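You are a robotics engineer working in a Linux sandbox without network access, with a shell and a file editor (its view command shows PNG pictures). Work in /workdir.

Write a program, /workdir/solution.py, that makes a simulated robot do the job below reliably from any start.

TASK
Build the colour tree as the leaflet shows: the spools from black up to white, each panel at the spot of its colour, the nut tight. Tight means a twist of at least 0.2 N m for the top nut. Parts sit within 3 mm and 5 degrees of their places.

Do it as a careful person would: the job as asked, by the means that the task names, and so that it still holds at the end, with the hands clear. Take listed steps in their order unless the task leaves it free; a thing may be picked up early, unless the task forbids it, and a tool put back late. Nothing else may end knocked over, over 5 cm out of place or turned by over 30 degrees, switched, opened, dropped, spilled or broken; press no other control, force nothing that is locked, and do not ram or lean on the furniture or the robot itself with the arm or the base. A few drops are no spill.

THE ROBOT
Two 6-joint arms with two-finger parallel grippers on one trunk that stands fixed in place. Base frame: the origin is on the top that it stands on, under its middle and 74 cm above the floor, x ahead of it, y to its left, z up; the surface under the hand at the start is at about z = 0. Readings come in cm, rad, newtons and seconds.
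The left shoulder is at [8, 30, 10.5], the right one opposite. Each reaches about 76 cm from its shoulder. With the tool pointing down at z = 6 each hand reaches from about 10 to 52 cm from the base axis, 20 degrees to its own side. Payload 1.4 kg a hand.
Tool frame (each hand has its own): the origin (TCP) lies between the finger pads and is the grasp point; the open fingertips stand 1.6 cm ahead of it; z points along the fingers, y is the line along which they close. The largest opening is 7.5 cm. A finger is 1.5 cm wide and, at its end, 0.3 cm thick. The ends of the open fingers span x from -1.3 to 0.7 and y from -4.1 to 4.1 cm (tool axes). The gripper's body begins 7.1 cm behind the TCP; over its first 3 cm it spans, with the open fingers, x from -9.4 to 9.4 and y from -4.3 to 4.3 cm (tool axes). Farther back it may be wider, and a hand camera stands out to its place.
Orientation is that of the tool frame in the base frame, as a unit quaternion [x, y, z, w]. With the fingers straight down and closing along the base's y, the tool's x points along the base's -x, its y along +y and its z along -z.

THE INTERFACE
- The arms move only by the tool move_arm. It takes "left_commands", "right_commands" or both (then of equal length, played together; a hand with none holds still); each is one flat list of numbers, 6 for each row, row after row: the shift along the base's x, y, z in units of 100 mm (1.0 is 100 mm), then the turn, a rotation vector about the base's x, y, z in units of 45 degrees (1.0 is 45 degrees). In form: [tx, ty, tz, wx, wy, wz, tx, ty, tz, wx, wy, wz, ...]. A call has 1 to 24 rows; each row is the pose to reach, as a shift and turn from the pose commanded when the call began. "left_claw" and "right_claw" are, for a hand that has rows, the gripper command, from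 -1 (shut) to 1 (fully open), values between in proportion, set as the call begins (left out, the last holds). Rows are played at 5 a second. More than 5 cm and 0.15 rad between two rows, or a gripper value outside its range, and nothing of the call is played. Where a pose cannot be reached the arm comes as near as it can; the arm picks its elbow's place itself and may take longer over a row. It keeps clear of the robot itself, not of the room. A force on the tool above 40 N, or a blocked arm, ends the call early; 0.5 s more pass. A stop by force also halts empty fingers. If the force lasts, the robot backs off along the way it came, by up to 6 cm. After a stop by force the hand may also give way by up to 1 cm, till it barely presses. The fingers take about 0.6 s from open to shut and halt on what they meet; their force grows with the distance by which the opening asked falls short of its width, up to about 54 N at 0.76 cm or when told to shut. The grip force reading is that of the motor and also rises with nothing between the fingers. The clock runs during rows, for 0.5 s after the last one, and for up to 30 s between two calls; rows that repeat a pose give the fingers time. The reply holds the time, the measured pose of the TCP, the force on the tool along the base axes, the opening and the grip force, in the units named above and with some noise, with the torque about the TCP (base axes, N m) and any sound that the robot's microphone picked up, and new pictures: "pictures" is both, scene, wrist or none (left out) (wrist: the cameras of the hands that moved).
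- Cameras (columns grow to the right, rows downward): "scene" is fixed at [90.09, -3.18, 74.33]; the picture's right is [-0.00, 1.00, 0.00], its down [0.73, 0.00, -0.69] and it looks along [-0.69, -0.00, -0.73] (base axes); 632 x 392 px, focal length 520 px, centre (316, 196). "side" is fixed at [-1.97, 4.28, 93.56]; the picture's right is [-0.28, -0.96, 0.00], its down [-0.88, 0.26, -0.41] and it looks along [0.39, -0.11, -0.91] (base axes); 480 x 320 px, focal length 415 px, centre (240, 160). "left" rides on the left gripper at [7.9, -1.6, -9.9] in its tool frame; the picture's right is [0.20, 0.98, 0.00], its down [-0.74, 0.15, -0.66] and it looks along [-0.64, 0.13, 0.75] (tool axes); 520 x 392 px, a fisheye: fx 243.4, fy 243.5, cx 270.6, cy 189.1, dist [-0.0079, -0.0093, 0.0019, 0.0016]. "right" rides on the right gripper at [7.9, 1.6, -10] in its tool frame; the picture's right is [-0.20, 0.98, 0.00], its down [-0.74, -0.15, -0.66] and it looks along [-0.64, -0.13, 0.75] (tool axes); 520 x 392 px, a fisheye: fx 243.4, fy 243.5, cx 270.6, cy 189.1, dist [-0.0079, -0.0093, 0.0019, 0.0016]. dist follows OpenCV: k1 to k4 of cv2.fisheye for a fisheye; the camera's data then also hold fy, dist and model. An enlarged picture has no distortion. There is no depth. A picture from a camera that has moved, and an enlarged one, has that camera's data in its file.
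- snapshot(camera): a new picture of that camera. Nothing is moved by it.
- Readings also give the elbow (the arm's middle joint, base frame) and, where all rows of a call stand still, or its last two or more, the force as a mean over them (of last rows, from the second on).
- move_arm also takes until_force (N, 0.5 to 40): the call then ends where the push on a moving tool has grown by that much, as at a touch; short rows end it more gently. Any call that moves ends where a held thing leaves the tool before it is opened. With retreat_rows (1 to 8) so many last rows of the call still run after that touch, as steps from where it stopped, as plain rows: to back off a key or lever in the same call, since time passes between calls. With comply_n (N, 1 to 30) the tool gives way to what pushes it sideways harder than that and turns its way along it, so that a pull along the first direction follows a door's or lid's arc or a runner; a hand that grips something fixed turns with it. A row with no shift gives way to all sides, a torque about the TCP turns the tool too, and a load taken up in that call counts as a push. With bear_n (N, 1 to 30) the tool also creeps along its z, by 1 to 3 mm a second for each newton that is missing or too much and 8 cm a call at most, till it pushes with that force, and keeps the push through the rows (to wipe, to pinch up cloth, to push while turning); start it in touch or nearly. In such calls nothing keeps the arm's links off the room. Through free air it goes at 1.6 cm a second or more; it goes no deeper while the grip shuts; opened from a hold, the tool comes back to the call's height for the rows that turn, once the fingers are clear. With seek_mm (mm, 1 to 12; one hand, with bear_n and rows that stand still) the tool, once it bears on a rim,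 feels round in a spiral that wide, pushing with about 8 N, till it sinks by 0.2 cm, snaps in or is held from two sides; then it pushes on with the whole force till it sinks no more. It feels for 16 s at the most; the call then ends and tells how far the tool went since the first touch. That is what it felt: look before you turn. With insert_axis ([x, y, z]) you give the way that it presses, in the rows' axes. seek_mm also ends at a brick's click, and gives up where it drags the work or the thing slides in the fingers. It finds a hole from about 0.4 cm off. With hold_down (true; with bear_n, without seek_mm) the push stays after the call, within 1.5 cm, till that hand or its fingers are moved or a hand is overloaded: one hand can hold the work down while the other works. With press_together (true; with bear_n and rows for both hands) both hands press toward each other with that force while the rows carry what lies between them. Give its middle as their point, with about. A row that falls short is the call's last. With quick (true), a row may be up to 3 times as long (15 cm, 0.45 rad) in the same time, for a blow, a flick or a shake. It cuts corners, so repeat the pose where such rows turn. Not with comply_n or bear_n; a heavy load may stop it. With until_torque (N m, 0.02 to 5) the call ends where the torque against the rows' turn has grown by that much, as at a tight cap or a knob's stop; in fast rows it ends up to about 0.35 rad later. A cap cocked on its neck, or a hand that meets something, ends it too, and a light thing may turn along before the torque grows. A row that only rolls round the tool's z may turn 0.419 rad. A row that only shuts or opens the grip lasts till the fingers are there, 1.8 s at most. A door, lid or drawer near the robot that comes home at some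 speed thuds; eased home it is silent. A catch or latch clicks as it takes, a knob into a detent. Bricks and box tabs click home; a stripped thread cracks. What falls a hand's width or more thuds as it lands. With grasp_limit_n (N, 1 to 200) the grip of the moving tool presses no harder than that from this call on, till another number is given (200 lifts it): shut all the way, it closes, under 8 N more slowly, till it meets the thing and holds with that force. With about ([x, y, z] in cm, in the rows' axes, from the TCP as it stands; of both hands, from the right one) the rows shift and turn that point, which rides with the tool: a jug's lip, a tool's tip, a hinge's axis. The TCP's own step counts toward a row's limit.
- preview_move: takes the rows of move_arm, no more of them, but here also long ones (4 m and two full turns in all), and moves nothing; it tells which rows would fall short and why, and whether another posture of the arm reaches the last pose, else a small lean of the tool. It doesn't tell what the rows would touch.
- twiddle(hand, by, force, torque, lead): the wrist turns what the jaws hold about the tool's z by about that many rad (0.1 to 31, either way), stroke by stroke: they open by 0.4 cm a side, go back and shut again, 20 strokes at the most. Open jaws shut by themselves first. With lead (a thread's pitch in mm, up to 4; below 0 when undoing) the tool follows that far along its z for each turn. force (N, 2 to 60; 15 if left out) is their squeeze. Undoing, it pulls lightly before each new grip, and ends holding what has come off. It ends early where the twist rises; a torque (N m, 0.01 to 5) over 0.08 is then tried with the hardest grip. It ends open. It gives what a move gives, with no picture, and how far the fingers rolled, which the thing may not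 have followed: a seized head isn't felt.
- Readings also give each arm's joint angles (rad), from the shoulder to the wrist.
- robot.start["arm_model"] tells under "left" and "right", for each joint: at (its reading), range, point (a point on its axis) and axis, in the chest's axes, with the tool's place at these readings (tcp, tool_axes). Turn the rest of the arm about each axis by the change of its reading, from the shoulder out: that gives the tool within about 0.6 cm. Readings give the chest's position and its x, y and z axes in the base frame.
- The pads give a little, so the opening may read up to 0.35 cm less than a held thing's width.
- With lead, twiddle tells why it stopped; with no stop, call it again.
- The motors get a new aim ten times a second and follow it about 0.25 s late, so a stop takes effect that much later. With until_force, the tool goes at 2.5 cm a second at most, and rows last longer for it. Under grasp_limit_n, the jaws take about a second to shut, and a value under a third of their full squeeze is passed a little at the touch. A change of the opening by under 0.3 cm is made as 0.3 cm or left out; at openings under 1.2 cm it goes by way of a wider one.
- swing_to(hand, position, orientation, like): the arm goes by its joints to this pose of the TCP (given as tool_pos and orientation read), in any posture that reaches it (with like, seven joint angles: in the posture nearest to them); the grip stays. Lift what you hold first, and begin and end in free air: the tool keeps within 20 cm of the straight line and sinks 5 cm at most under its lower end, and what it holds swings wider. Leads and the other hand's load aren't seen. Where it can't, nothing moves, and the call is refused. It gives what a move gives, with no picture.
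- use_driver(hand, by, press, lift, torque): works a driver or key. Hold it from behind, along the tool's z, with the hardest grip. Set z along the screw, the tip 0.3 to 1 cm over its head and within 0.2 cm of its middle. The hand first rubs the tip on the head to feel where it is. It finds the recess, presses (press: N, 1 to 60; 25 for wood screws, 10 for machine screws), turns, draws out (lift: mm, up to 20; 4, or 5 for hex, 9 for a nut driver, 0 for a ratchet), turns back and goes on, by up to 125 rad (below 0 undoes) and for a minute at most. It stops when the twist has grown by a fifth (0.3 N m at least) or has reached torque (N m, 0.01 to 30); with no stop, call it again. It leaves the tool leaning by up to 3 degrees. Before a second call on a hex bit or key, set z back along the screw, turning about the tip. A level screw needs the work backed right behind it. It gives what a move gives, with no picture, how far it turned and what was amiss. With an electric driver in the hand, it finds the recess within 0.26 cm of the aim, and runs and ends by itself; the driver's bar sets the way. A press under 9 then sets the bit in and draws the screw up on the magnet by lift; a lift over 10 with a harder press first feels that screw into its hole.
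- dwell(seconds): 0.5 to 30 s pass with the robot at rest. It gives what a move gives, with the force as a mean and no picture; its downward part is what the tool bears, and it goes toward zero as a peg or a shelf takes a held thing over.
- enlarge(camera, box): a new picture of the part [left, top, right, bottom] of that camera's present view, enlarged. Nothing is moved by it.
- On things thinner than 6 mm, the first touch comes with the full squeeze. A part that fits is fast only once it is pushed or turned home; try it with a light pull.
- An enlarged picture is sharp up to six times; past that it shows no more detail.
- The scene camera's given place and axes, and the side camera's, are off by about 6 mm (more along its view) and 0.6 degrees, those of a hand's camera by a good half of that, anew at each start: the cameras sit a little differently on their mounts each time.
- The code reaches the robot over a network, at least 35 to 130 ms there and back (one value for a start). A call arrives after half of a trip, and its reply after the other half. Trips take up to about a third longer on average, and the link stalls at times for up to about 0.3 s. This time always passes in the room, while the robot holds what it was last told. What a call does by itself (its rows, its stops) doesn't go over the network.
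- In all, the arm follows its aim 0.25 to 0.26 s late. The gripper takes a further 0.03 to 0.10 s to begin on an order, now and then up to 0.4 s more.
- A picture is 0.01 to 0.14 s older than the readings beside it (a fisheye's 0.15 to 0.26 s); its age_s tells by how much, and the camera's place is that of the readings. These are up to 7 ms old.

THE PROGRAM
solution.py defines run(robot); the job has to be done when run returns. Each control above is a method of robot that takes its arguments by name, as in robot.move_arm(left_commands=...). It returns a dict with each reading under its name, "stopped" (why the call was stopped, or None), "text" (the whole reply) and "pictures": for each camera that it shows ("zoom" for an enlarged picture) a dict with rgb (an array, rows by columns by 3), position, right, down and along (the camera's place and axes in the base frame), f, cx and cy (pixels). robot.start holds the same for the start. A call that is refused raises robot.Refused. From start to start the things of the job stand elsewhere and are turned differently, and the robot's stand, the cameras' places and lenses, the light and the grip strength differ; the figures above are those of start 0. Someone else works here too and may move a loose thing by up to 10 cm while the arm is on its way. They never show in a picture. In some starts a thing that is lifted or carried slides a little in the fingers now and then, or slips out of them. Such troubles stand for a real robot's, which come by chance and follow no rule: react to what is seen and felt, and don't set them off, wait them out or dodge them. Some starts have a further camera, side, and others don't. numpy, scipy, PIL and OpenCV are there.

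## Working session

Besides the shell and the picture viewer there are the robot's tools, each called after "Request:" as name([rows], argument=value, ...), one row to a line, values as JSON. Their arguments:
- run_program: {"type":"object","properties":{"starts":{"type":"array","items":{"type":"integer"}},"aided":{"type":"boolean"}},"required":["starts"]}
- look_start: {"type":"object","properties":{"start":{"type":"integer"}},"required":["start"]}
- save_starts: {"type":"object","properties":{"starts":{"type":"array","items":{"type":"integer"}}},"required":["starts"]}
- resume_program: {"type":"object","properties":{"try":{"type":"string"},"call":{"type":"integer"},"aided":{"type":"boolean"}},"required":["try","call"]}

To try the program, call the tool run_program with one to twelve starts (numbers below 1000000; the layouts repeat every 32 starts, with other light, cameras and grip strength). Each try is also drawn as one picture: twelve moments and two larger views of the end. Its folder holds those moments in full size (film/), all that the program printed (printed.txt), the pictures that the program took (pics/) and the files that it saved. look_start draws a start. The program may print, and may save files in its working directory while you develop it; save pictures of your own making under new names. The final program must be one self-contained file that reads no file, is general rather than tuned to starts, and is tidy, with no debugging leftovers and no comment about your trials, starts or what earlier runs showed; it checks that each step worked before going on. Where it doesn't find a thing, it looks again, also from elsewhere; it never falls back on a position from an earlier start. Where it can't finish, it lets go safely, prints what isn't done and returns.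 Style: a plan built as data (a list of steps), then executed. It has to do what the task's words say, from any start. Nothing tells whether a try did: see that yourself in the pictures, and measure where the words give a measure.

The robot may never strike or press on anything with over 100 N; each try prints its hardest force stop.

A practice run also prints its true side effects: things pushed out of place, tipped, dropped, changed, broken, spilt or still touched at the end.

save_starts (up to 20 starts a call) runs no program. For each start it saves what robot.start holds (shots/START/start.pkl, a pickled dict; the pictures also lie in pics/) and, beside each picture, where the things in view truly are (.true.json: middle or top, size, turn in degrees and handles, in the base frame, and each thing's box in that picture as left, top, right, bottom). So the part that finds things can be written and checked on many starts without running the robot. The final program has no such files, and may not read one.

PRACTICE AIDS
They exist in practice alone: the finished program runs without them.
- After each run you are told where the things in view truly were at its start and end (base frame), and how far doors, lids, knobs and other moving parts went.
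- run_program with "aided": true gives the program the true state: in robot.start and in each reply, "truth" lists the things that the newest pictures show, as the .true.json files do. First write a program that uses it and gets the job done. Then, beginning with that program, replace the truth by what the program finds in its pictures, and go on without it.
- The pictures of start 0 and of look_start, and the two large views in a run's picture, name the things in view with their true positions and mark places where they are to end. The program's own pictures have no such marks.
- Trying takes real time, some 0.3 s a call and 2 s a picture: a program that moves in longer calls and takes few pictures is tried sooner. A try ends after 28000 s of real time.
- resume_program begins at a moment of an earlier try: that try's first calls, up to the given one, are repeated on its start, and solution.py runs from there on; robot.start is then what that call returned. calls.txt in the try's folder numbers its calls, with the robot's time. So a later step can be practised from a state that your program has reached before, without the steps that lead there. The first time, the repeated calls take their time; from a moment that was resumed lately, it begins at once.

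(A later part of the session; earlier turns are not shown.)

```bash
cd /workdir; cat src/e_find.py src/i_survey.py
```

```text
# ---------------------------------------------------------------- searching the table
# Pictures are redrawn as seen from above, at the heights where a thing shows a feature.
# A template is a list of (feature, height, points, weight), tried at every place and turn.

GRID, HALF_TABLE = 0.4, 60
PLACES = np.stack(np.meshgrid(np.arange(-4, 60, GRID), np.arange(-76, 76, GRID), indexing='ij'), -1)
# How much lighter and bluer than the table a part's top looks (logarithms), and the spread of each.
LOOK = {'black': (-0.58, 0.21, 0.2, 0.11), 'dark grey': (-0.23, 0.21, 0.15, 0.1), 'middle grey': (0.17, 0.21, 0.15, 0.1),
        'light grey': (0.45, 0.22, 0.17, 0.1), 'white': (0.68, 0.24, 0.2, 0.11), 'disc': (0.48, 0.24, 0.22, 0.11),
        'nut': (0.1, -0.6, 0.5, 0.3), 'foot': (-0.45, 0.25, 0.3, 0.2)}


class Survey:
    """A view with its bird's-eye pictures; what the robot's arms hide in it is left out."""

    def __init__(self, view, arms):
        self.view, self.levels = view, {}
        coarse = np.stack(np.meshgrid(*[np.arange(3, n, 6) for n in view.size]), -1)
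        covered = hidden(view.eye + 250 * view.ray(coarse.reshape(-1, 2)), view.eye, arms + FIXTURES)
        covered = cv2.dilate(np.uint8(covered.reshape(coarse.shape[:2])), np.ones((3, 3), np.uint8))
        self.covered = cv2.resize(covered, tuple(view.size), interpolation=cv2.INTER_NEAREST)
        rgb, weight = self.level(0.0)
        logs = np.log(rgb + np.float32(5))
        usual = np.median(logs[weight > 0], axis=0) if weight.any() else 0
        step = logs - usual
        plain = np.float32((weight > 0) & (np.ptp(step, axis=-1) < 0.1) & (np.abs(step[..., 1]) < 0.5))[..., None]
        self.table = np.float32(usual + cv2.blur(step * plain, (31, 31)) / (cv2.blur(plain, (31, 31))[..., None] + 0.02))

    def level(self, z):
        """The picture drawn at this height, and how much each place in it counts."""
        if z not in self.levels:
            view, points = self.view, np.insert(PLACES, 2, z, axis=-1)
            uv, way = view.pixel(points), view.eye - points
            distance = norm(way, axis=-1)
            seen = view.holds(uv) & (way @ view.T[:3, 2] < 0) & (sample(self.covered, uv) == 0)
            weight = seen * (view.f[0] / distance / 6).clip(0, 1) * (way[..., 2] / distance * 2.5 - 0.5).clip(0, 1)
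            self.levels[z] = np.uint8(view.colour(uv)), np.uint8(255 * weight)
        rgb, weight = self.levels[z]
        return rgb, weight / np.float32(255)

    def shade(self, z):
        """How much lighter and how much bluer than the table each place is."""
        step = np.log(self.level(z)[0] + np.float32(5)) - self.table
        return step.mean(-1), step[..., 2] - step[..., 0]

    def feature(self, name, z):
        """How much each place looks like a kind of part, or like a colour (name, least strength)."""
        if name not in LOOK:
            return (likeness(self.level(z)[0], name[0]) / name[1] * 2.5 - 2).clip(0, 1)
        (light, blue), (light_is, blue_is, light_by, blue_by) = self.shade(z), LOOK[name]
        return np.exp(-0.5 * (((light - light_is) / light_by) ** 2 + ((blue - blue_is) / blue_by) ** 2))


def circles(*radii, centre=(0, 0)):
    a = np.arange(40) * np.pi / 20
    return np.concatenate([np.c_[np.cos(a), np.sin(a)] * r + centre for r in radii])


def round_template(name):
    r, z = RADIUS[name], 1.2 if name == 'nut' else HEIGHT[name]
    return [(name, z, circles(*np.linspace(0.75, r - 0.3, 4)), 1.3), (name, z, circles(r + 0.6, r + 1.1), -1.3),
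            (name, z, circles(0.1), -0.3)]


def sideways_template(name):
    r, z = RADIUS[name], round(1.7 * RADIUS[name], 1)
    return [(name, z, circles(0.3, 0.7), 0.7), (name, z, circles(r + 0.7, r + 1.2), -0.7)]


def foot_template():
    template = [('foot', FOOT_H, circles(3, 4, 5), 0.3), ('foot', FOOT_H, circles(9.5), -0.3)]
    for k, colour in enumerate(COLOURS):
        spot = (rz(k * np.pi / 3) @ X * SPOT_AT)[:2]
        template += [((colour, 0.22), FOOT_H, circles(0.2, 0.45, centre=spot), 0.15),
                     ((colour, 0.22), FOOT_H, circles(1.5, centre=spot), -0.15)]
    return template


def standing_template(colour):
    def strip(x0, x1, y=0.0):
        return np.linspace((x0, y), (x1, y), 30) - (TAB_W / 2, 0)
    tint = colour, TINT[colour][2]
    template = [(tint, 15.5, strip(0, 4), -0.1)]
    for row, cells in enumerate(CELLS[colour]):
        z, end = round(STAND_FLOOR + TAB_H + (row + 0.5) * CELL_H, 1), cells * CELL_W
        template += [(tint, z, strip(0.2, end - 0.2), 0.08 * cells),
                     (tint, z, np.r_[strip(-1.6, -0.4), strip(end + 0.4, end + 1.6)], -0.16),
                     (tint, z, np.r_[strip(0, end, -1.5), strip(0, end, 1.5)], -0.04 * cells)]
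    return template


def flat_template(colour, T):
    points = np.array(list(itertools.product(*[np.arange(-11, 11, 0.3)] * 2, [THICK / 2])))
    outside = clearance(points[:, None], 0, moved(SHAPE[colour], T))
    tint = colour, TINT[colour][2]
    return [(tint, 0.8, points[outside < 0, :2], 1.2), (tint, 0.8, points[abs(outside - 0.9) < 0.5, :2], -1.2)]


def sweep(surveys, template, turns=1, count=6):
    """The best few places and turns of a template on the table, as (score, pose)."""
    maps = {}
    for name, z in {part[:2] for part in template}:
        weights = [survey.level(z)[1] for survey in surveys]
        maps[name, z] = sum(s.feature(name, z) * w for s, w in zip(surveys, weights)) / (sum(weights) + 0.2)
    half = int(max(norm(part[2], axis=1).max() for part in template) / GRID) + 2
    scores = np.zeros((turns,) + PLACES.shape[:2], np.float32)
    for k, (key, image) in itertools.product(range(turns), maps.items()):
        kernel = np.zeros((2 * half + 1,) * 2, np.float32)
        for _, _, points, weight in (part for part in template if part[:2] == key):
            cells = np.rint(points @ rz(2 * np.pi * k / turns)[:2, :2].T / GRID).astype(int) + half
            np.add.at(kernel, tuple(cells.T), weight / len(points))
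        scores[k] += cv2.filter2D(np.float32(image), -1, kernel, borderType=cv2.BORDER_CONSTANT)
    best = np.argwhere((scores >= maximum_filter(scores, (turns // 4 + 1, 11, 11), mode='wrap')) & (scores > 0.1))
    best = best[np.argsort(-scores[tuple(best.T)])[:count]]
    return [(scores[k, i, j], pose((*PLACES[i, j], 0), rz(2 * np.pi * k / turns))) for k, i, j in best]


def examine(surveys, name, T, blockers):
    """Fits a part near T to the pictures that show that place best."""
    middle = at(T, middle_of(name))
    cell = tuple(np.rint((middle[:2] - PLACES[0, 0]) / GRID).astype(int).clip(0, np.subtract(PLACES.shape[:2], 1)))

    def clarity(survey):
        sharpness = min(survey.view.f[0] / norm(survey.view.eye - middle), 20)
        weight = survey.level(8.1 if middle[2] > 5 else 2.4)[1][cell]
        return weight and weight * sharpness * (1 - hidden(corners(name, T), survey.view.eye, blockers).mean())

    cov, met, count = resting_doubt(name, T, 0.6), 0, 20
    for survey in sorted(filter(clarity, surveys), key=clarity)[:-6:-1]:
        blur = doubt(T, 0.35, 0.5 * DEG, survey.view.eye)
        T, cov, found = refine([survey.view], model_of(name), T, cov, blur, blockers, 1)
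        met, count = met + found.support * found.count, count + found.count
    return Fit(T, cov, met, count)


def best_of(fits):
    return max(fits, key=lambda f: (f.support - 0.4) * f.count)


def propped(name, T, solids):
    """The pose T, tipped and raised as the part would come to rest on the low ones among the solids."""
    balls, middle = load_balls(name), at(T, middle_of(name))
    poses = np.array([swung(T, rz(a * DEG) @ X * tip * DEG, middle) for a in range(0, 360, 15) for tip in range(0, 40, 3)])
    points = at(poses, balls[:, :3])
    lifts = (floor_under(points, solids) + balls[:, 3] - points[..., 2]).max(1)
    return shifted(poses[lifts.argmin()], lifts.min() * Z)


def ways_to_rest(name, fallen):
    """Templates, each with the poses in which a part looks like it. One that has fallen may lie any way up."""
    if name in COLOURS:
        faces = [grounded(name, rx(side * np.pi / 2)) for side in (-1, 1) if fallen]
        return [(standing_template(name), [pose(STAND_FLOOR * Z)]), *((flat_template(name, T), [T]) for T in faces)]
    ends = [grounded(name, ry(a * DEG)) for a in ((0, 180) if fallen and name == 'nut' else (0,))]
    sides = [grounded(name, rz(a * DEG) @ ry(np.pi / 2)) for a in range(0, 360 if name == 'nut' else 180, 30)]
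    return [(round_template(name), ends), *[(sideways_template(name), sides)] * (fallen and name != 'disc')]


def candidates(surveys, name, blockers, fallen):
    """Poses in which a part may be, each with its worth. A turned part that has fallen may also lie on a stand."""
    floors = (0, STAND_TOP) if fallen and name in RADIUS else (0,)
    turns, count = (48, 4) if name in COLOURS else (1, 10 if fallen or name == 'nut' else 6)
    for floor, (template, rests) in itertools.product(floors, ways_to_rest(name, fallen)):
        raised = [(feature, round(z + floor, 1), *rest) for feature, z, *rest in template]
        for score, T in sweep(surveys, raised, turns, count):
            if name in RADIUS:
                T = shifted(T, floor_under(T[:3, 3], blockers) * Z)
                if abs(T[2, 3] - floor) > 1 or clearance(at(T, [0.7 * Z]), 0, blockers + FIXTURES) < 0.5:
                    continue
            guesses = [T @ rest for rest in rests]
            if name in COLOURS and not standing(guesses[0]):
                guesses.append(propped(name, guesses[0], blockers))
            found = best_of(examine(surveys, name, guess, blockers) for guess in guesses)
            if name in COLOURS or found.support > 0.36:
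                yield found.support + 0.5 * score, found.T


def find_panel(surveys, colour, blockers, fallen):
    return max([(0.55, None), *candidates(surveys, colour, blockers, colour in fallen)], key=lambda pair: pair[0])[1]


def find_on_foot(surveys, name, foot, blockers):
    """The pose of a turned part that has fallen onto the foot, where its shade may not stand out."""
    spots = [foot @ pose(rz(2 * np.pi * k / n) @ X * r + FOOT_H * Z) for r, n in ((3.2, 8), (6, 14)) for k in range(n)]
    for _, rests in ways_to_rest(name, True):
        found = best_of(examine(surveys, name, spot @ rest, blockers) for spot in spots for rest in rests)
        if found.support > 0.55:
            return examine(surveys, name, found.T, blockers).T
    return None


def find_rounds(surveys, names, foot, blockers, fallen):
    """The poses of the turned parts. The spools look alike, so the places are shared out among all."""
    places, worths, poses = [], np.zeros((len(names), 40 * len(names))), {}
    for row, name in enumerate(names):
        for worth, T in candidates(surveys, name, blockers, name in fallen):
            if worth > 0.72 and abs(T[1, 3] - foot[1, 3]) < HALF_TABLE:
                middle = at(T, middle_of(name))
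                column = next((k for k, p in enumerate(places) if norm(p - middle) < 2), len(places))
                places += [middle] * (column == len(places))
                if worth > worths[row, column]:
                    worths[row, column], poses[row, column] = worth, T
    found = {names[row]: poses[row, column] for row, column in zip(*linear_sum_assignment(-worths)) if worths[row, column]}
    on_foot = {name: find_on_foot(surveys, name, foot, blockers) for name in names if name in fallen and name not in found}
    return found | {name: T for name, T in on_foot.items() if T is not None}


# ---------------------------------------------------------------- surveying the table

def record(camera, view):
    return Survey(view, [solid for arm in camera.scene.arms for solid in arm.solids()])


def scan(arm):
    """Takes the hand's camera along an arc above the table, and pauses for each view."""
    for a in (-1, -0.35, 0.35, 1):
        q = posture(arm.base(), arm.base() @ pose(R=rz(a)) @ pose((24, 0, 13), ry(np.pi - 28 * DEG)))
        if arm.room(q) > 0 and arm.clearance(q[None], arm.surroundings())[0] > 2:
            arm.travel(q)
            yield arm
    arm.park()


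def tour(arm, point, stops):
    """Takes the hand's camera to very different postures from which it sees the point, and pauses in each."""
    q, _ = arm.vantages(point, 24, 52, 0.55)
    seen = [arm.joints()]
    for stop in range(min(stops, len(q))):
        novelty = norm(q[:, None] - np.array(seen), axis=-1).min(1)
        seen.append(q[novelty.argmax() if stop else novelty.argmin()])
        arm.travel(seen[-1], margin=3.5)
        yield arm
    arm.park()


def find_foot(scene):
    """Looks for the foot with one camera after another: first where it was, if that is known."""
    known = [scene.lying['foot']] if 'foot' in scene.lying else []
    for camera in itertools.chain(scene.fixed, *map(scan, scene.arms)):
        for guess in known + [T for _, T in sweep([record(camera, camera.picture())], foot_template(), 60, 2)]:
            views = camera.pictures(corners('foot', guess))
            if views:
                own = doubt(guess, [1.5, 1.5, 0], [0, 0, 4 * DEG])
                T, _, found = refine(views, scene.tree(), guess, own, camera.doubt(guess), scene.blockers('foot'))
                if found.support > (0.4 if known else 0.5) and found.count > 120:
                    if not known or norm(gap(T, known[0]) * [8, 8, 8, 1, 1, 1]) > 0.4:
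                        scene.set_foot(T)
                    return
    raise Trouble('the foot is not to be seen')


def photograph(scene):
    """Pictures of the whole table. On the way each camera learns its errors from the foot."""
    foot, surveys = scene.lying['foot'], []
    for camera in itertools.chain(scene.fixed, *(tour(arm, at(foot, 4 * Z), 4) for arm in scene.arms)):
        views = camera.pictures(corners('foot', foot))
        if views and camera.register(views) and camera in scene.arms:
            surveys.append(record(camera, views[0]))
    for camera in scene.fixed:
        tiles = [box((x, y, 0), (x + 28, y + 32, 4)).corners for x in (1, 27) for y in foot[1, 3] + np.arange(-58, 30, 28)]
        surveys += [record(camera, view) for view in [camera.picture(), *camera.pictures(*tiles)]]
    for arm in itertools.chain(*map(scan, scene.arms)):
        surveys += [record(arm, arm.picture()), record(arm, arm.picture((140, 0, 400, 200)))]
    return surveys


def find_parts(scene, surveys, names):
    for name in names:
        scene.lying.pop(name, None)
    for colour in (name for name in names if name in COLOURS):
        T = find_panel(surveys, colour, scene.things(), scene.fallen)
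        if T is not None:
            scene.lying[colour] = T
    for colour in (name for name in names if name in COLOURS and name in scene.lying and not scene.placed(name)):
        scene.lying[colour] = examine(surveys, colour, scene.lying[colour], scene.things(colour)).T
        if standing(scene.lying[colour]):
            scene.found_in[colour] = scene.lying[colour]
    scene.stands = stands_with(scene.found_in.values())
    rounds = [name for name in names if name in RADIUS]
    scene.lying |= find_rounds(surveys, rounds, scene.lying['foot'], scene.things(), scene.fallen)


def survey(scene):
    """Finds the foot and all parts that are still to be built in, looking again from elsewhere for any missing."""
    for arm in scene.arms:
        arm.park()
    find_foot(scene)
    for arm in scene.arms:
        arm.park()
    scene.fence(*UNKNOWN)
    names = [name for name in (*COLOURS, *RADIUS) if name not in scene.built and not scene.holder(name)]
    left_on_tree = {name: scene.lying[name] for name in names if scene.placed(name)}
    surveys = photograph(scene)
    find_parts(scene, surveys, names)
    for x in (18, 38):
        if set(names) <= set(scene.lying):
            break
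        scene.fallen |= set(names) - set(scene.lying)
        for y in scene.lying['foot'][1, 3] + np.array([-36, -12, 12, 36]):
            for arm in tour(scene.arms[int(y < 0)], np.array([x, y, 2]), 2):
                surveys += [record(arm, view) for view in arm.pictures(np.array([x, y, 2]) + 13 * BEVELS)]
        find_parts(scene, surveys, names)
    scene.lying = left_on_tree | scene.lying
    scene.fence()
```

```bash
cd /workdir; cat src/g_grasp.py
```

```text
# ---------------------------------------------------------------- choosing how to hold a part
# A hold is the tool's pose in the part's frame. A way is a few tool poses that must all be free.

YAW_STEP = 12 * DEG
YAWS = pose(R=np.array([rz(k * YAW_STEP) for k in range(30)]))
# The nut is turned in strokes that swing the leaning hand so far to each side.
SWING = 4 * YAW_STEP
TIP_ABOVE = dict(dict.fromkeys(SPOOLS, 0.25), disc=0.0, nut=0.2)
# The leans (degrees) that a hand can take close to the table.
LEANS = (-35, -28, -20, -10, 0, 15, 30, 40, 46)
PANEL_OPENING, PANEL_RELEASE = 3.0, 1.8
# How much wider than a turned part the fingers open: usually, and where it is narrow.
SLACK, TIGHT_SLACK = 2.2, 1.4
HAND_OVER_COST = 0.8


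def by_edges(name, holds):
    return name in COLOURS and np.abs(holds[..., 0, 1]).max() > 0.7


def by_ends(holds):
    return np.abs(holds[..., 2, 1]).max() > 0.7


def thickness(name, hold):
    """How wide a part is between the fingers."""
    if name in RADIUS:
        return HEIGHT[name] if by_ends(hold) else 2 * RADIUS[name]
    return 2 * hold[0, 3] + TAB_W if by_edges(name, hold) else THICK


def opening_for(name, holds=np.eye(4), slack=SLACK):
    if name in RADIUS:
        return min(FULL_OPENING, thickness(name, holds) + slack)
    return FULL_OPENING if by_edges(name, holds) else PANEL_OPENING


def leaning(tilt, z):
    """The tool leaning by so many degrees from straight down, with its fingertips' lowest corner at the height z."""
    R = ry(np.pi - tilt * DEG)
    return pose(z * Z - R @ (np.interp(tilt, (-12, 10), (-0.7, 0.6)), 0, FINGERTIP), R)


def round_holds(name):
    """Holds with the fingertips just over the table, leaning more or less."""
    return np.array([leaning(tilt, TIP_ABOVE[name]) for tilt in (10, 18, 25, 31, 37, 42, 0, -12, -24, -35)])


def loose_holds(name, T):
    """Sets of holds on a turned part that lies at T any way up, each with its worth:
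    across its axis or, if it is on its side, by its two ends; low down, or higher up."""
    floor, on_side = corners(name, T)[:, 2].min(), abs(T[2, 2]) < 0.5
    for ends, share in itertools.product(range(1 + on_side), (0.17, 0.7)):
        x, y, z = at(T, HEIGHT[name] / 2 * Z if ends else middle_of(name))
        below = pose((x, y, floor), rz(heading(T[:3, 2]) + ends * np.pi / 2))
        hands = np.array([leaning(tilt, share * (z - floor)) for tilt in LEANS])
        holds = inv(T) @ below @ YAWS[::len(YAWS) // 2 if on_side else 1] @ hands[:, None]
        yield holds.reshape(-1, 4, 4), 0.5 * ends - 1.3 * share


def outcomes(name, holds):
    """If a turned part is set down by these holds with the hand at each of its leans:
    the part's axes, the right angle to which it then tips, and what that is worth."""
    axes = np.array([leaning(tilt, 0)[:3, :3] for tilt in LEANS]) @ holds[..., None, :3, :3].swapaxes(-1, -2)
    tilt = np.arccos((axes[..., 2, 2] if name == 'nut' else np.abs(axes[..., 2, 2])).clip(-1, 1)) / (90 * DEG)
    return axes, np.rint(tilt) * 90 * DEG, -2 * np.rint(tilt) - 5 * np.abs(tilt - np.rint(tilt))


def backed(tools, distance):
    """Where the tool stands before it moves in to a hold, and after it has let go."""
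    return tools @ pose(-distance * Z)


@functools.lru_cache
def panel_holds(colour):
    """Holds with both pads well on the panel's faces, and what each is worth for pushing it home."""
    upper = itertools.product((-60, -45, -30, -15, 0, 8, 15, 22, 30, 37, 45, 60, 75),
                              np.arange(-1, 4, 0.8), (13, 12.3, 11.4, 10.4, 9.3, 8.2, 7.1))
    lower = itertools.product((-135, -90, 90, 135, 180), (-0.5, 1.5), (1.5, 3, 5, 8))
    holds = np.array([pose((x, 0, z), ry(np.pi - a * DEG) @ rz(roll))
                      for a, x, z in (*upper, *lower) for roll in (0, np.pi)])
    pads = at(holds, [(0, 0, 1.3), (-1.1, 0, 0.2), (0.5, 0, 0.2), (0, 0, -0.3)])
    on_face = (clearance(pads[:, :, None], 0, SHAPE[colour]) < 0.01).all(-1)
    body = hand_solids(PANEL_OPENING, 0)[4:] + [box((6, -3, -13), (11, 3, -8))]
    balls = load_balls(colour)
    free = clearance(at(np.linalg.inv(holds), balls[:, :3]), balls[:, 3], body) > 1.3
    holds = holds[on_face & free]
    depth = (clearance(at(holds, [(-0.5, 0, -1.3), (-0.5, 0, -2.2)])[:, :, None], 0, SHAPE[colour]) < 0.01).sum(-1)
    return holds, 0.08 * depth - 0.1 * (np.abs(holds[:, 0, 3]) - 0.5).clip(0)


@functools.lru_cache
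def edge_holds(colour):
    """Holds across a panel's narrower rows, for when its faces are out of reach, and what each is worth."""
    holds, worth = [], []
    for (low, high), side, roll in itertools.product(panel_boxes(colour), (-90, 90), (-90, 90)):
        width = high[0] - low[0]
        balls = hand_balls(width + 0.8, 0)
        for z in np.arange(low[2] + 0.6, high[2] - 0.5, 0.6) if width < FULL_OPENING - 1 else ():
            face = pose((low[0] + width / 2, 0, z), rx(side * DEG) @ rz(roll * DEG))
            flush = [(leaning(tilt, -0.35), -abs(tilt) / 80) for tilt in (-24, -18, -12, 0, 10, 20, 30)]
            deep = [(pose(R=ry(np.pi - tilt * DEG)) @ pose((0.2, 0, -0.8)), 0.3) for tilt in range(-75, 76, 15)]
            for hold, value in flush + deep:
                if clearance(at(face @ hold, balls[:, :3]), balls[:, 3], SHAPE[colour]) > 0.2:
                    holds.append(face @ hold)
                    worth.append(value - 0.04 * abs(z - 6))
    return np.array(holds), np.array(worth)


def beside(colour, hold, holds):
    """For each of the holds on a panel's faces, whether a second hand has room there while one hand is at `hold`."""
    balls = hand_balls(PANEL_OPENING, 0)
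    hand = hand_solids(opening_for(colour, hold), 0) + [box((6, -3, -13), (10.5, 3, -8.3))]
    return clearance(at(inv(hold) @ holds, balls[:, :3]), balls[:, 3], hand, 1.3) > 1.1


@functools.lru_cache
def hold_pairs(colour):
    holds = panel_holds(colour)[0]
    return np.array([beside(colour, hold, holds) for hold in holds])


def merit(arm, ways, solids, opening):
    """For each way, how comfortably the arm follows it: up to 1.5, or -inf if it cannot."""
    q = posture(arm.base(), np.stack(np.broadcast_arrays(*ways), -3))
    room = arm.room(q).min(-1) / 0.12
    free, off = np.zeros(room.shape), np.zeros(room.shape)
    if (room > 0).any():
        free[room > 0] = arm.clearance(q[room > 0], solids, opening).min(-1)
        off[room > 0] = arm.clearance(q[room > 0], arm.keep_out(), opening).min(-1)
    least = np.minimum(room, free)
    worth = least.clip(0, 1) + 0.06 * room.clip(0, 4) + 0.1 * free.clip(0, 2.5) - 0.08 * (3 - off).clip(0)
    return np.where(least > 0.05, worth, -np.inf)


def best_pick(scene, name, T, holds, merits):
    """The arm and hold of the highest merit that the controller allows, rather not like one tried at that place."""
    merits, tools = np.reshape(merits, (2, -1)), T @ holds
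    for _ in range(40):
        worth = merits.copy()
        for side, tool in scene.tried[name]:
            apart = norm(tools[:, :3] - tool[:3], axis=1) @ (1, 1, 1, 0.1)
            worth[side] -= 0.7 * np.exp(-(apart / 0.7) ** 2)
        side, k = np.unravel_index(worth.argmax(), worth.shape)
        if np.isinf(worth[side, k]):
            break
        scene.tried[name].append((side, tools[k]))
        scene.arms[1 - side].park()
        if scene.arms[side].allowed(approach(name, T, holds[k]), tools[k]):
            return scene.arms[side], holds[k]
        merits[side, k] = -np.inf
    raise Cramped('no hand can reach it')


def obstacles(arm, name):
    return arm.scene.things(name) + arm.scene.fixtures


def approach(name, T, holds):
    """From where the hand looks at a part at T before it moves in: its fingers are clear of the part there."""
    if name not in COLOURS:
        return shifted(backed(T @ holds, 3), 3 * Z)
    distances = np.arange(5, 12.0)
    tips = at(holds[..., None, :, :] @ pose(-distances[:, None] * Z), [(0, 0, FINGERTIP), (-2, 0, 0), (-4, 0, -2), (-6, 0, -4)])
    return T @ holds @ pose(-distances[(clearance(tips, 0, SHAPE[name]) > 1.8).argmax(-1)][..., None] * Z)


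def pick_merit(arm, name, T, holds, slack=SLACK):
    """The merit of taking a part at T by each of the holds. Only the fingertips may touch the table."""
    tools, opening = T @ holds, opening_for(name, holds, slack)
    merits = merit(arm, [approach(name, T, holds), tools, shifted(tools, 3 * Z)], obstacles(arm, name), opening)
    balls = hand_balls(opening, arm.camera_y)
    heights = at(tools, balls[:, :3])[..., 2] - balls[:, 3]
    return np.where((heights > np.interp(balls[:, 2], (-6, 1), (0.7, -0.45))).all(-1), merits, -np.inf)


def slot_entry(slot):
    """Where a panel begins its way into the slot: above it and a little away from the trunk."""
    return slot @ pose((1.5, 0, FOOT_H - SLOT_FLOOR + 1.3))


def slot_merit(arm, colour, holds):
    slot = arm.scene.place_of(colour)
    ways = [slot_entry(slot) @ holds, shifted(slot @ holds, 2.9 * Z), slot @ holds, backed(slot @ holds, 3.5)]
    return merit(arm, ways, obstacles(arm, colour) + [TABLE], PANEL_RELEASE)


def rod_merit(arm, name, holds):
    """For each hold, and each turn of the part about the rod."""
    tools = arm.scene.lying['foot'] @ YAWS @ holds[..., None, :, :]
    ways = [shifted(tools, z * Z) for z in (ROD_TOP + 1.8, max(SEAT[name], 12.2))]
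    solids = [s for s in obstacles(arm, name) if norm(s.centre[:2] - arm.scene.lying['foot'][:2, 3]) > 0.5]
    merits = merit(arm, ways, solids, opening_for(name))
    return minimum_filter1d(merits, 2 * round(SWING / YAW_STEP) + 1, mode='wrap') if name == 'nut' else merits


def panel_values(scene, colour, hand_overs):
    """For each arm and hold, how good the best way into the slot is, with so many hand-overs at most."""
    holds, worth = panel_holds(colour)
    values = np.array([slot_merit(arm, colour, holds) + worth for arm in scene.arms])
    for _ in range(hand_overs):
        passed = np.where(hold_pairs(colour), values[::-1, None], -np.inf).max(-1)
        values = np.maximum(values, np.minimum(passed, 1.5) + 0.5 * worth - HAND_OVER_COST)
    return values


def hemmed_in(scene, colour):
    """Whether a panel that is still to be built in lies where no hand has room to take it."""
    if colour not in scene.lying or scene.placed(colour):
        return False
    merits = (pick_merit(arm, colour, straightened(scene.lying[colour]), holds)
              for holds, _ in (panel_holds(colour), edge_holds(colour)) for arm in scene.arms)
    return not any(np.isfinite(merit).any() for merit in merits)


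def choose_panel_pick(scene, colour):
    """The arm and hold for a panel: by its faces if they can be reached, else by its edges."""
    T, holds = straightened(scene.lying[colour]), panel_holds(colour)[0]
    with contextlib.suppress(Cramped):
        picks = np.array([pick_merit(arm, colour, T, holds) for arm in scene.arms])
        for hand_overs in (0, 3):
            total = picks + panel_values(scene, colour, hand_overs)
            if total.max() > 3 - HAND_OVER_COST:
                break
        return best_pick(scene, colour, T, holds, total)
    holds, worth = edge_holds(colour)
    return best_pick(scene, colour, T, holds, [pick_merit(arm, colour, T, holds) + worth for arm in scene.arms])


def choose_meeting(giver, taker):
    """The taker's hold on the giver's panel, and the panel's pose in free air for the hand-over."""
    scene, colour, given = giver.scene, giver.load, inv(giver.grip)
    holds = panel_holds(colour)[0]
    values = np.where(beside(colour, given, holds), panel_values(scene, colour, 2)[scene.arms.index(taker)], -np.inf)
    rng, n = np.random.default_rng(2), 5000
    places = pose(rng.uniform((20, -14, 24), (38, 14, 38), (n, 3)), Rotation.random(n, rng).as_matrix()) @ pose(-7 * Z)
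    solids = scene.things() + scene.fixtures
    gives = merit(giver, [places @ given, approach(colour, places, given)], solids, opening_for(colour, given))
    places, gives = places[gives > 1.2], gives[gives > 1.2]
    for _ in range(min(200, np.isfinite(values).sum())):
        k = values.argmax()
        takes = merit(taker, [places @ holds[k], approach(colour, places, holds[k])], solids, PANEL_OPENING)
        total = gives + takes - 0.01 * places[:, 2, 3]
        for j in np.argsort(-total)[:min(8, (takes > 1.1).sum())]:
            other = giver.solids(colour, posture(giver.base(), places[j] @ given))
            way = np.array([places[j] @ holds[k], approach(colour, places[j], holds[k])])
            if taker.clearance(posture(taker.base(), way), other, PANEL_OPENING).min() > 0.6:
                return holds[k], places[j]
        values -= 0.4 * (norm(holds[:, :3, :3] - holds[k, :3, :3], axis=(1, 2)) < 0.01)
        values[k] = -np.inf
    raise Trouble('there is no way to hand it over')


def round_values(scene, name, T):
    """For each arm and hold of a turned part at T: the merit of the pick, and that of the whole way to the rod."""
    holds = round_holds(name)
    picks = np.array([pick_merit(arm, name, T, YAWS @ holds[:, None]) for arm in scene.arms])
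    return picks, picks + [rod_merit(arm, name, holds).max(-1, keepdims=True) for arm in scene.arms]


def choose_round_pick(scene, name):
    """The arm and hold for a turned part. A pick that does not lead to the rod costs a second one."""
    picks, totals = round_values(scene, name, scene.lying[name])
    second = max(rod_merit(arm, name, round_holds(name)).max() for arm in scene.arms) - HAND_OVER_COST
    holds = (YAWS @ round_holds(name)[:, None]).reshape(-1, 4, 4)
    return best_pick(scene, name, scene.lying[name], holds, np.maximum(totals, picks + second))


def choose_loose_pick(scene, name):
    """The arm and hold for a turned part that is toppled or cramped, rather one by which it can be set upright."""
    T, sets = scene.lying[name], list(loose_holds(name, scene.lying[name]))
    merits = [pick_merit(arm, name, T, holds, TIGHT_SLACK) + outcomes(name, holds)[2].max(-1) + worth
              for arm in scene.arms for holds, worth in sets]
    return best_pick(scene, name, T, np.concatenate([holds for holds, _ in sets]), merits)


def free_places(scene, name):
    """Upright poses on the open table, where either hand has room to come by."""
    points = np.array(list(itertools.product(range(16, 46, 3), range(-44, 45, 4), [0])), float)
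    room = clearance(points[:, None] + Z, RADIUS.get(name, 7), scene.things(name) + scene.fixtures, 6)
    return pose(points[room > min(4.5, room.max() - 1)])


def choose_drag(scene, name):
    """The arm, the hold of its shut fingertips on top of a part, and the way along which to draw that into the open."""
    T, balls, solids = scene.lying[name], load_balls(name), obstacles(scene.arms[0], name)
    column = at(T, middle_of(name)) + np.arange(0, 3, 0.05)[:, None] * Z
    top = column[(clearance(column[:, None], 0, moved(SHAPE[name], T)) > 0).argmax()]
    tools = (pose(top) @ YAWS @ np.array([leaning(tilt, 0) for tilt in (-42, *LEANS, 54)])[:, None]).reshape(-1, 4, 4)
    ways = 5 * YAWS[:, :3, 0]
    walls = [solid for solid in solids if solid.corners[:, 2].max() > corners(name, T)[:, 2].min() + 0.5]
    room = clearance(at(T, balls[:, :3]) + np.linspace(0, ways, 6)[:, :, None], balls[:, 3], walls)
    worth = room[-1] - 0.5 * norm(top + ways[:, None] - free_places(scene, name)[:, :3, 3], axis=-1).min(1)
    worth[room.min(0) < min(room[0, 0], 0.3) - 0.1] = -np.inf
    for k in np.argsort(-worth)[:min(6, np.isfinite(worth).sum())]:
        way = [approach(name, T, inv(T) @ tools), *(shifted(tools, step) for step in np.linspace(0, ways[k], 3))]
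        with contextlib.suppress(Cramped):
            merits = [merit(arm, way, solids + [TABLE], 0) for arm in scene.arms]
            return *best_pick(scene, name, T, inv(T) @ tools, merits), ways[k]
    raise Cramped('no hand can reach it')
```

```bash
cd /workdir; cat src/h_skills.py
```

```text
# ---------------------------------------------------------------- looking at a thing

def grip_doubt(arm):
    """A held part lies flat between the pads, but it may have slid or turned along them."""
    tool = arm.tool()
    return doubt(arm.held(), [0.4, 0.15, 0.4], np.radians([1, 4, 1]), tool[:3, 3], tool[:3, :3])


def look(cameras, name, T, own):
    """The fit of a part that is believed to be at T, give or take `own`, by the cameras that have it in sight."""
    points = corners(name, T)
    sightings = [(camera.pictures(points), camera.doubt(T)) for camera in cameras if camera.sight(points, name) > 0.4]
    return agree(sightings, model_of(name), T, own, cameras[0].scene.blockers(name))


def locate(arm, name, T, own):
    """The pose of a part as a hand near it has it. The hand sees a panel edge-on, so other cameras help."""
    if name in COLOURS:
        helped = look(arm.scene.fixed, name, T, own)
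        T, own = helped.T, helped.cov
    found = fit(arm.pictures(corners(name, T)), model_of(name), T, arm.doubt(T) + own, arm.scene.blockers(name))
    if not found.good:
        raise Trouble('it is not where it was')
    return found.T


def gripping(arm):
    return abs(arm.width() - arm.span) < 0.25


def check_width(arm):
    if not gripping(arm):
        raise Trouble('it is not between the fingers')


def check_grip(arm):
    """Makes sure that the part is still in the hand, and measures how it lies there."""
    check_width(arm)
    with contextlib.suppress(Trouble):
        arm.grip = inv(arm.tool()) @ locate(arm, arm.load, arm.held(), grip_doubt(arm))
    return arm.held()


def post_observer(arm, name, T, points, novelty=0.0):
    """Brings a hand's camera to where it sees these points of a part at T, and a panel from the side."""
    q, eyes = arm.vantages(points.mean(0), 20, 55, 0.35)
    solids = arm.scene.things(name) + arm.scene.other(arm).solids(name)
    way = at(inv(T), eyes)
    worth = np.abs(unit(way)[:, 1]).clip(0, 0.6) - 0.01 * norm(way, axis=1)
    worth += novelty * norm(eyes - arm.aimed().eye, axis=1).clip(0, 20)
    seen = np.array([1 - hidden(points, eye, solids).mean() for eye in eyes])
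    if seen.any():
        arm.travel(q[np.argmax(seen + worth)], margin=3.5)


def review_grip(arm):
    """Measures with the other hand's help how a part lies in the hand, where it may have slid far."""
    other, name, T = arm.scene.other(arm), arm.load, arm.held()
    post_observer(other, name, T, corners(name, T))
    found = look([other, *arm.scene.fixed], name, T, 10 * grip_doubt(arm) + arm.doubt(T))
    other.park()
    arm.grip = inv(arm.tool()) @ locate(arm, name, found.T, found.cov)


def measure(name, T, cov, focus, cameras):
    """Where a part near T is against the foot, by each of the cameras that sees the focus points."""
    scene, sightings = cameras[0].scene, []
    foot = scene.lying['foot']
    for camera in cameras:
        if camera is scene.holder(name) or camera.sight(focus, name) > 0.3:
            regions = [np.r_[corners(name, T), corners('foot', foot)], corners(name, T)]
            views = camera.pictures(*regions, *[focus] * (not np.array_equal(focus, regions[1])))
            anchor = views and camera.register(views)
            if anchor:
                depth = np.r_[0, 0, 0, 0.004 * (T[:3, 3] - views[0].eye)]
                sightings.append((views, carried(anchor.cov, foot, T) + doubt(T, 0.02, 0.1 * DEG) + np.outer(depth, depth)))
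    found = agree(sightings, model_of(name), T, cov, scene.blockers(name))
    if not found.good:
        raise Trouble('the cameras do not see it where it should be')
    return found.T


def watch(arm, focus, helpers):
    """Measures where the held part is."""
    check_width(arm)
    T = measure(arm.load, arm.held(), grip_doubt(arm) + arm.doubt(arm.held()), focus, [arm, *helpers])
    arm.grip = inv(arm.tool()) @ T
    return T


# ---------------------------------------------------------------- taking a part

def squeeze(arm, name, hold, force):
    arm.span = thickness(name, hold) - 0.1
    if abs(arm.jaws(0, grasp_limit_n=force) - arm.span) > 0.3:
        raise Trouble('the fingers did not get hold of it')


def close_on(arm, name, T, hold):
    arm.settle(approach(name, T, hold) @ pose(Z) if name in COLOURS else backed(T @ hold, 3), 0.3)
    arm.settle(T @ hold, 0.2, 1.3 * DEG)
    squeeze(arm, name, hold, 200 if name in COLOURS else 35)
    arm.load, arm.grip = name, inv(arm.tool()) @ T


def slot_is_empty(arm, T):
    """Whether the slot of a stand lies open at T, as far as any camera can tell."""
    scene, model, told = arm.scene, model_of('empty slot'), []
    for camera in (arm, *scene.fixed):
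        if len(Samples(camera.aimed(), model, T, scene.blockers()).uv) > 10:
            views = camera.pictures(at(T, 1.6 * Z + 2.5 * BEVELS))
            own = doubt(T, [0.3, 0.3, 0.05], np.radians([0.1, 0.1, 2]))
            told.append(fit(views, model, T, camera.doubt(T) + own, scene.blockers()).support > 0.5)
            if told[-1]:
                break
    return any(told) or not told


def draw_out(arm, T):
    """Pulls a panel out of its stand, which is light and comes along if the tab is canted."""
    for cant in (0, 2, -2):
        tool = T @ pose(R=rx(cant * DEG)) @ inv(arm.grip)
        if cant:
            arm.settle(tool, 0.3)
        arm.glide(shifted(tool, 3.5 * Z), 0.4)
        if slot_is_empty(arm, T):
            return
        arm.glide(shifted(tool, 0.6 * Z), 0.4)
        if arm.strained():
            return arm.glide(shifted(tool, 3.5 * Z))
        arm.glide(tool)
    let_go(arm, T)
    raise Trouble('it sticks in its stand')


def grasp(arm, name, hold, slack=SLACK):
    scene, T = arm.scene, arm.scene.lying[name]
    own = resting_doubt(name, T, 0.6)
    scene.misses[name] += 1
    arm.jaws(opening_for(name, hold, slack))
    if name in COLOURS:
        post_observer(arm, name, T, corners(name, T))
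        found = look([arm], name, T, resting_doubt(name, T, 1.2))
        if found.count > 80 and (not found.good or norm(gap(found.T, T)[3:]) > 2):
            raise Trouble('it is not where it was')
        T, own = found.T, found.cov + doubt(T, 0.2, 0.3 * DEG)
    arm.go(approach(name, straightened(T), hold))
    scene.lying[name] = locate(arm, name, T, own)
    close_on(arm, name, straightened(scene.lying[name]), hold)
    del scene.tried[name], scene.misses[name]


def take(arm, name, hold, slack=SLACK):
    grasp(arm, name, hold, slack)
    T = straightened(arm.scene.lying.pop(name))
    if name in COLOURS and standing(T):
        draw_out(arm, T)
    else:
        arm.glide(shifted(arm.tool(), 3.5 * Z), 0.6)
    check_grip(arm)


def hand_over(giver):
    name, taker = giver.load, giver.scene.other(giver)
    for _ in range(3):
        hold, place = choose_meeting(giver, taker)
        giver.go(place @ inv(giver.grip))
        if norm(gap(check_grip(giver), place)[3:]) < 1:
            break
    taker.jaws(PANEL_OPENING)
    taker.go(approach(name, giver.held(), hold))
    T = locate(taker, name, giver.held(), giver.doubt(giver.held()) + grip_doubt(giver))
    close_on(taker, name, T, hold)
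    giver.load = None
    giver.jaws(opening_for(name, inv(giver.grip)))
    giver.glide(approach(name, giver.held(), inv(giver.grip)))
    giver.park()
    return taker


# ---------------------------------------------------------------- putting a part in its place

STROKE, HOVER = 1.3, 0.35
# Where a part is tried, one place after another, from where the cameras see its mouth.
TAPS = 0.12 * np.array([(0, 0), (0, 1), (0, -1), (0, 2), (0, -2), (1.2, 0.5), (-1.2, -0.5), (1.2, -1.5), (-1.2, 1.5),
                        (0, 3), (0, -3)])


def stroke(arm, aim):
    """Lifts the hand and lowers it to an aim, always alike, so that the joints' friction and play act alike."""
    arm.slide(aim, STROKE * np.array([0.6, 0.9, 0.9, 0.7, 0.5, 0.3, 0.15, 0.05, 0, 0]))


def steer(arm, T):
    """Mends the aim, stroke by stroke, until the readings have the held part at T."""
    for count in range(4):
        miss = gap(T, arm.held())
        askew = norm(miss[:3]) > 1.3 * DEG
        if norm(miss[3:5]) < 0.04 + 0.015 * count and abs(miss[5]) < 0.12 and not askew:
            return
        aim = swung(arm.aim, miss[:3] * askew, (arm.aim @ arm.grip)[:3, 3])
        stroke(arm, shifted(aim, miss[3:] * (0.7 if count else 0.9)))


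def taps(arm, T, push, *sights):
    """Sets the held part over the mouth T of its place and pushes it down, again and again at nearby spots.
    After each push it tells by how much the hand was held back."""
    arm.glide(shifted(T, STROKE * Z) @ inv(arm.grip), keep=0)
    aim = shifted(arm.aim, -0.75 * STROKE * Z)
    for offset in TAPS:
        hover = T @ pose((*offset, HOVER))
        stroke(arm, aim)
        steer(arm, hover)
        for _ in range(3):
            believed = arm.held()
            surprise = norm(gap(watch(arm, *sights), believed)[3:])
            steer(arm, hover)
            if surprise < 0.15:
                break
        aim, before = arm.aim, arm.held()[2, 3]
        arm.slide(aim, np.linspace(0, -HOVER - push, 7)[1:])
        yield HOVER + push - (before - arm.held()[2, 3])
        arm.slide(arm.aim, [0.5, 1.0, 1.5])
    raise Trouble('it does not go in')


def enter(arm, T, *sights):
    """Taps the held part on the mouth T of its place until it sinks in freely."""
    next(lag for lag in taps(arm, T, 0.65, *sights) if lag < 0.26)
    arm.grip = inv(arm.tool()) @ shifted(T, (arm.held()[2, 3] - T[2, 3]) * Z)


def let_go(arm, T, opening=None):
    arm.jaws(opening or opening_for(arm.load, inv(arm.grip)))
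    arm.scene.lying[arm.load], arm.load = T, None
    arm.withdraw()


def play_of(name, place):
    """The doubt about a part that has been let go at its place."""
    return doubt(place, [0.05, 0.05, 0.3], np.radians([2, 1, 0.6] if name in COLOURS else 0.3), axes=place[:3, :3])


def inspect(scene, name):
    """Measures a part that has been let go on the tree, with a hand's camera brought near if need be."""
    T = scene.place_of(name)
    points, side = corners(name, T), int(T[1, 3] < scene.lying['foot'][1, 3] + 0.01)
    scene.built.discard(name)
    for observer in (None, scene.arms[side], scene.arms[1 - side]):
        if observer:
            scene.other(observer).park()
            post_observer(observer, name, T, points, novelty=0.02)
        with contextlib.suppress(Trouble):
            if observer or max(arm.sight(points, name) for arm in scene.arms) > 0.5:
                scene.lying[name] = measure(name, T, play_of(name, T), points, scene.arms + scene.fixed)
                return scene.lying[name]
    raise Trouble('it is not to be seen in its place')


def sits_well(scene, name, within=0.24):
    T = inv(scene.place_of(name)) @ inspect(scene, name)
    off = at(T, middle_of(name)) - middle_of(name)
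    well = norm(off) < within and abs(off[2]) < 0.2 and norm(rotvec(T[:3, :3])) < 4.5 * DEG
    if well:
        scene.built.add(name)
    return well


def rod_axis(arm, name, hold):
    """The foot's frame, turned about the rod so that the hold suits the arm best."""
    return arm.scene.lying['foot'] @ YAWS[rod_merit(arm, name, hold).argmax()]


def bring_over_tip(arm, tip):
    """Brings the held part over the rod's tip, and tells what to watch there and with which cameras."""
    sights = at(tip, 0.5 * Z + 1.2 * BEVELS), arm.scene.fixed
    arm.go(shifted(tip, 1.8 * Z) @ inv(arm.grip))
    watch(arm, *sights)
    return sights


def put_on_rod(arm):
    scene, name = arm.scene, arm.load
    axis = rod_axis(arm, name, inv(arm.grip))
    tip = shifted(axis, ROD_TOP * Z)
    enter(arm, tip, *bring_over_tip(arm, tip))
    heights = np.arange(ROD_TOP - 0.8, SEAT[name] + 0.15, -0.2)
    tools = np.array([shifted(axis, z * Z) @ inv(arm.grip) for z in heights])
    q = posture(arm.base(), tools)
    good = (arm.room(q) > 0) & (arm.clearance(q, scene.things() + [TABLE], opening_for(name)) > 0.3)
    last = np.argmin(np.r_[good, False]) - 1
    for k in range(last % 10, last + 1, 10):
        arm.glide(tools[k])
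    let_go(arm, scene.place_of(name))


def sway(arm, slot):
    """How far to the side the middle of the panel between the open fingers lies from its place, if that is seen."""
    name = arm.load
    arm.pause()
    with contextlib.suppress(Trouble):
        T = measure(name, slot, play_of(name, slot), corners(name, slot), [arm, *arm.scene.fixed])
        return at(inv(slot) @ T, middle_of(name))[1]
    return 0


def press_home(arm):
    """Pushes the held panel to its slot's floor and lets it go.
    The slot has play, so the panel may tip against one wall; then it is gripped and let go anew."""
    slot, things = arm.scene.place_of(arm.load), arm.scene.things()
    arm.slide(arm.aim, np.linspace(0, slot[2, 3] - arm.held()[2, 3] - 0.15, 6)[1:])
    opening = next((width for width in (PANEL_OPENING, 2.6, 2.2)
                    if arm.clearance(arm.joints()[None], things, width)[0] > 0.5), PANEL_RELEASE)
    for _ in range(8):
        arm.jaws(opening)
        aside = sway(arm, slot)
        if abs(aside) < 0.15:
            break
        arm.slide(shifted(arm.aim, -0.25 * aside * slot[:3, 1]), [0.3, 0.6, 0.3, 0, 0])
        arm.jaws(0)
    let_go(arm, slot, opening)


def put_in_slot(arm):
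    scene, name = arm.scene, arm.load
    slot = scene.place_of(name)
    mouth = shifted(slot, (FOOT_H - SLOT_FLOOR) * Z)
    focus = at(mouth, list(itertools.product((-1.9, 0, 1.9), (-0.4, 0.4), (0.1, 1.5))))
    arm.go(slot_entry(slot) @ inv(arm.grip))
    post_observer(scene.other(arm), name, slot, focus)
    sights = focus, [scene.other(arm)] + scene.fixed
    watch(arm, *sights)
    enter(arm, mouth, *sights)
    press_home(arm)


def true_up(scene, colour):
    """Takes hold of a panel again while it leans in its slot or stands too high, as far as a hand gets at it."""
    slot, (holds, worth) = scene.place_of(colour), panel_holds(colour)
    for _ in range(3):
        if sits_well(scene, colour):
            return
        merits = [pick_merit(arm, colour, slot, holds) + slot_merit(arm, colour, holds) + worth for arm in scene.arms]
        try:
            arm, hold = best_pick(scene, colour, slot, holds, merits)
        except Cramped:
            break
        grasp(arm, colour, hold)
        press_home(arm)
    if not sits_well(scene, colour):
        if not sits_well(scene, colour, within=0.5):
            raise Trouble('it does not sit in its place')
        print(f'The {colour} panel is in its slot, but leans against one wall of it.')


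# ---------------------------------------------------------------- bringing a part within reach

def set_down(arm, places):
    """Lowers the held part to the table at the best of these resting poses, and lets it go."""
    name, hold = arm.load, inv(arm.grip)
    places = places.reshape(-1, 4, 4)
    merits = pick_merit(arm, name, places, hold) - 0.01 * norm(places[:, :3, 3] - arm.held()[:3, 3], axis=1)
    if not np.isfinite(merits).any():
        raise Trouble('there is no free place for it')
    T = places[merits.argmax()]
    arm.scene.other(arm).park()
    arm.go(shifted(T, 3 * Z) @ hold)
    arm.settle(shifted(T, 0.1 * Z) @ hold, 0.2)
    let_go(arm, T)


def put_aside(arm):
    """Sets the held turned part down in the open. If it is toppled, the hand leans so as to turn it toward upright."""
    scene, name = arm.scene, arm.load
    axes, tilts, worth = outcomes(name, inv(arm.grip))
    places = (free_places(scene, name)[:, None] @ YAWS).reshape(-1, 4, 4)
    ease = np.minimum(*(pick_merit(arm, name, places, leaning(LEANS[k], 1)) for k in (0, -1)))
    ease -= 0.02 * norm(places[:, :3, 3] - arm.held()[:3, 3], axis=1)
    turns = np.array([pose(R=rz(a * DEG)) for a in ((-90, 90) if by_ends(inv(arm.grip)) else (0,))])
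    places = (places[np.argsort(-ease)[:30], None] @ turns).reshape(-1, 4, 4)
    places = places @ np.array([grounded(name, R) for R in axes])[:, None]
    best = (worth + pick_merit(arm, name, places, inv(arm.grip)).max(1)).argmax()
    set_down(arm, places[best])
    T = scene.lying[name]
    rest = grounded(name, rz(heading(T[:3, 2])) @ ry(tilts[best]))
    scene.lying[name] = shifted(rest, at(T, middle_of(name)) * (1, 1, 0))


def move_aside(scene, name):
    arm, hold = choose_loose_pick(scene, name)
    take(arm, name, hold, TIGHT_SLACK)
    put_aside(arm)


def drag_out(scene, name):
    """Presses the shut fingertips lightly on a part and draws it out of its corner."""
    arm, hold, way = choose_drag(scene, name)
    T = scene.lying[name]
    scene.fallen.add(name)
    scene.misses[name] += 1
    arm.jaws(0)
    arm.go(approach(name, T, hold))
    T = locate(arm, name, T, resting_doubt(name, T, 0.6))
    arm.settle(shifted(T @ hold, 0.7 * Z), 0.2)
    arm.glide(shifted(T @ hold, -0.4 * Z), 0.3)
    arm.glide(shifted(arm.tool(), way), 0.4)
    scene.lying[name] = shifted(T, way)
    del scene.tried[name], scene.misses[name]
    arm.glide(shifted(arm.tool(), 0.8 * Z), keep=0)
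    arm.withdraw()
    survey(scene)


# ---------------------------------------------------------------- the nut

PITCH, NUT_GRIP, TWIST = 0.125, 35, 0.3


def swing(arm, axis, z, hold, end, **options):
    """Takes the hand round the rod to one end of a stroke, in step with a nut at the height z."""
    now = heading((inv(axis) @ arm.tool() @ inv(hold))[:3, 0])
    angles = np.linspace(now, end, int(abs(end - now) / 0.11) + 2)[1:]
    arm.play(posture(arm.base(), np.array([axis @ pose(z * Z, rz(a)) @ hold for a in angles])), **options)


def start_on_thread(arm):
    """Sets the held nut on the rod's tip and gives it its first stroke."""
    axis = rod_axis(arm, 'nut', inv(arm.grip))
    tip = axis @ pose(ROD_TOP * Z, rz(SWING))
    sights = bring_over_tip(arm, tip)
    next(lag for lag in taps(arm, tip, 0.45, *sights) if watch(arm, *sights)[2, 3] < tip[2, 3] - 0.035)
    z = arm.held()[2, 3]
    arm.scene.lying['nut'], arm.load = shifted(axis, z * Z), None
    swing(arm, axis, z - 0.15, inv(arm.grip), -SWING)
    arm.jaws(opening_for('nut'))
    arm.withdraw()


def nut_height(arm, z):
    """The height of the nut on its thread, which is thought to be z."""
    scene = arm.scene
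    T = shifted(scene.lying['foot'], z * Z)
    scene.built.discard('nut')
    scene.lying['nut'] = measure('nut', T, doubt(T, [0.03, 0.03, 0.3], 0.3 * DEG), corners('nut', T), [arm, *scene.fixed])
    return scene.lying['nut'][2, 3] - scene.lying['foot'][2, 3]


def screw_down(arm, hold):
    """Turns the nut stroke by stroke, until it is down and the twist has stopped two strokes running."""
    axis, opening = rod_axis(arm, 'nut', hold), opening_for('nut')
    first = axis @ pose(R=rz(SWING)) @ hold
    arm.jaws(opening)
    arm.go(shifted(backed(first, 3), (ROD_TOP + 1) * Z))
    z, stops = nut_height(arm, np.clip(arm.scene.lying['nut'][2, 3], SEAT['nut'], ROD_TOP)), 0
    arm.settle(shifted(first, z * Z), 0.2)
    for count in range(45):
        squeeze(arm, 'nut', hold, NUT_GRIP)
        try:
            swing(arm, axis, z - 0.1, hold, -SWING, until_torque=TWIST)
            stops, z = 0, z - PITCH * SWING / np.pi
        except Stopped:
            stops += 1
        arm.jaws(opening)
        if stops or count % 4 == 3:
            z = nut_height(arm, z)
        if stops > 1:
            if z > SEAT['nut'] + 0.1:
                raise Trouble('it jams before it is down')
            arm.scene.built.add('nut')
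            return arm.withdraw()
        swing(arm, axis, z, hold, SWING)
    raise Trouble('it does not get tight')
```

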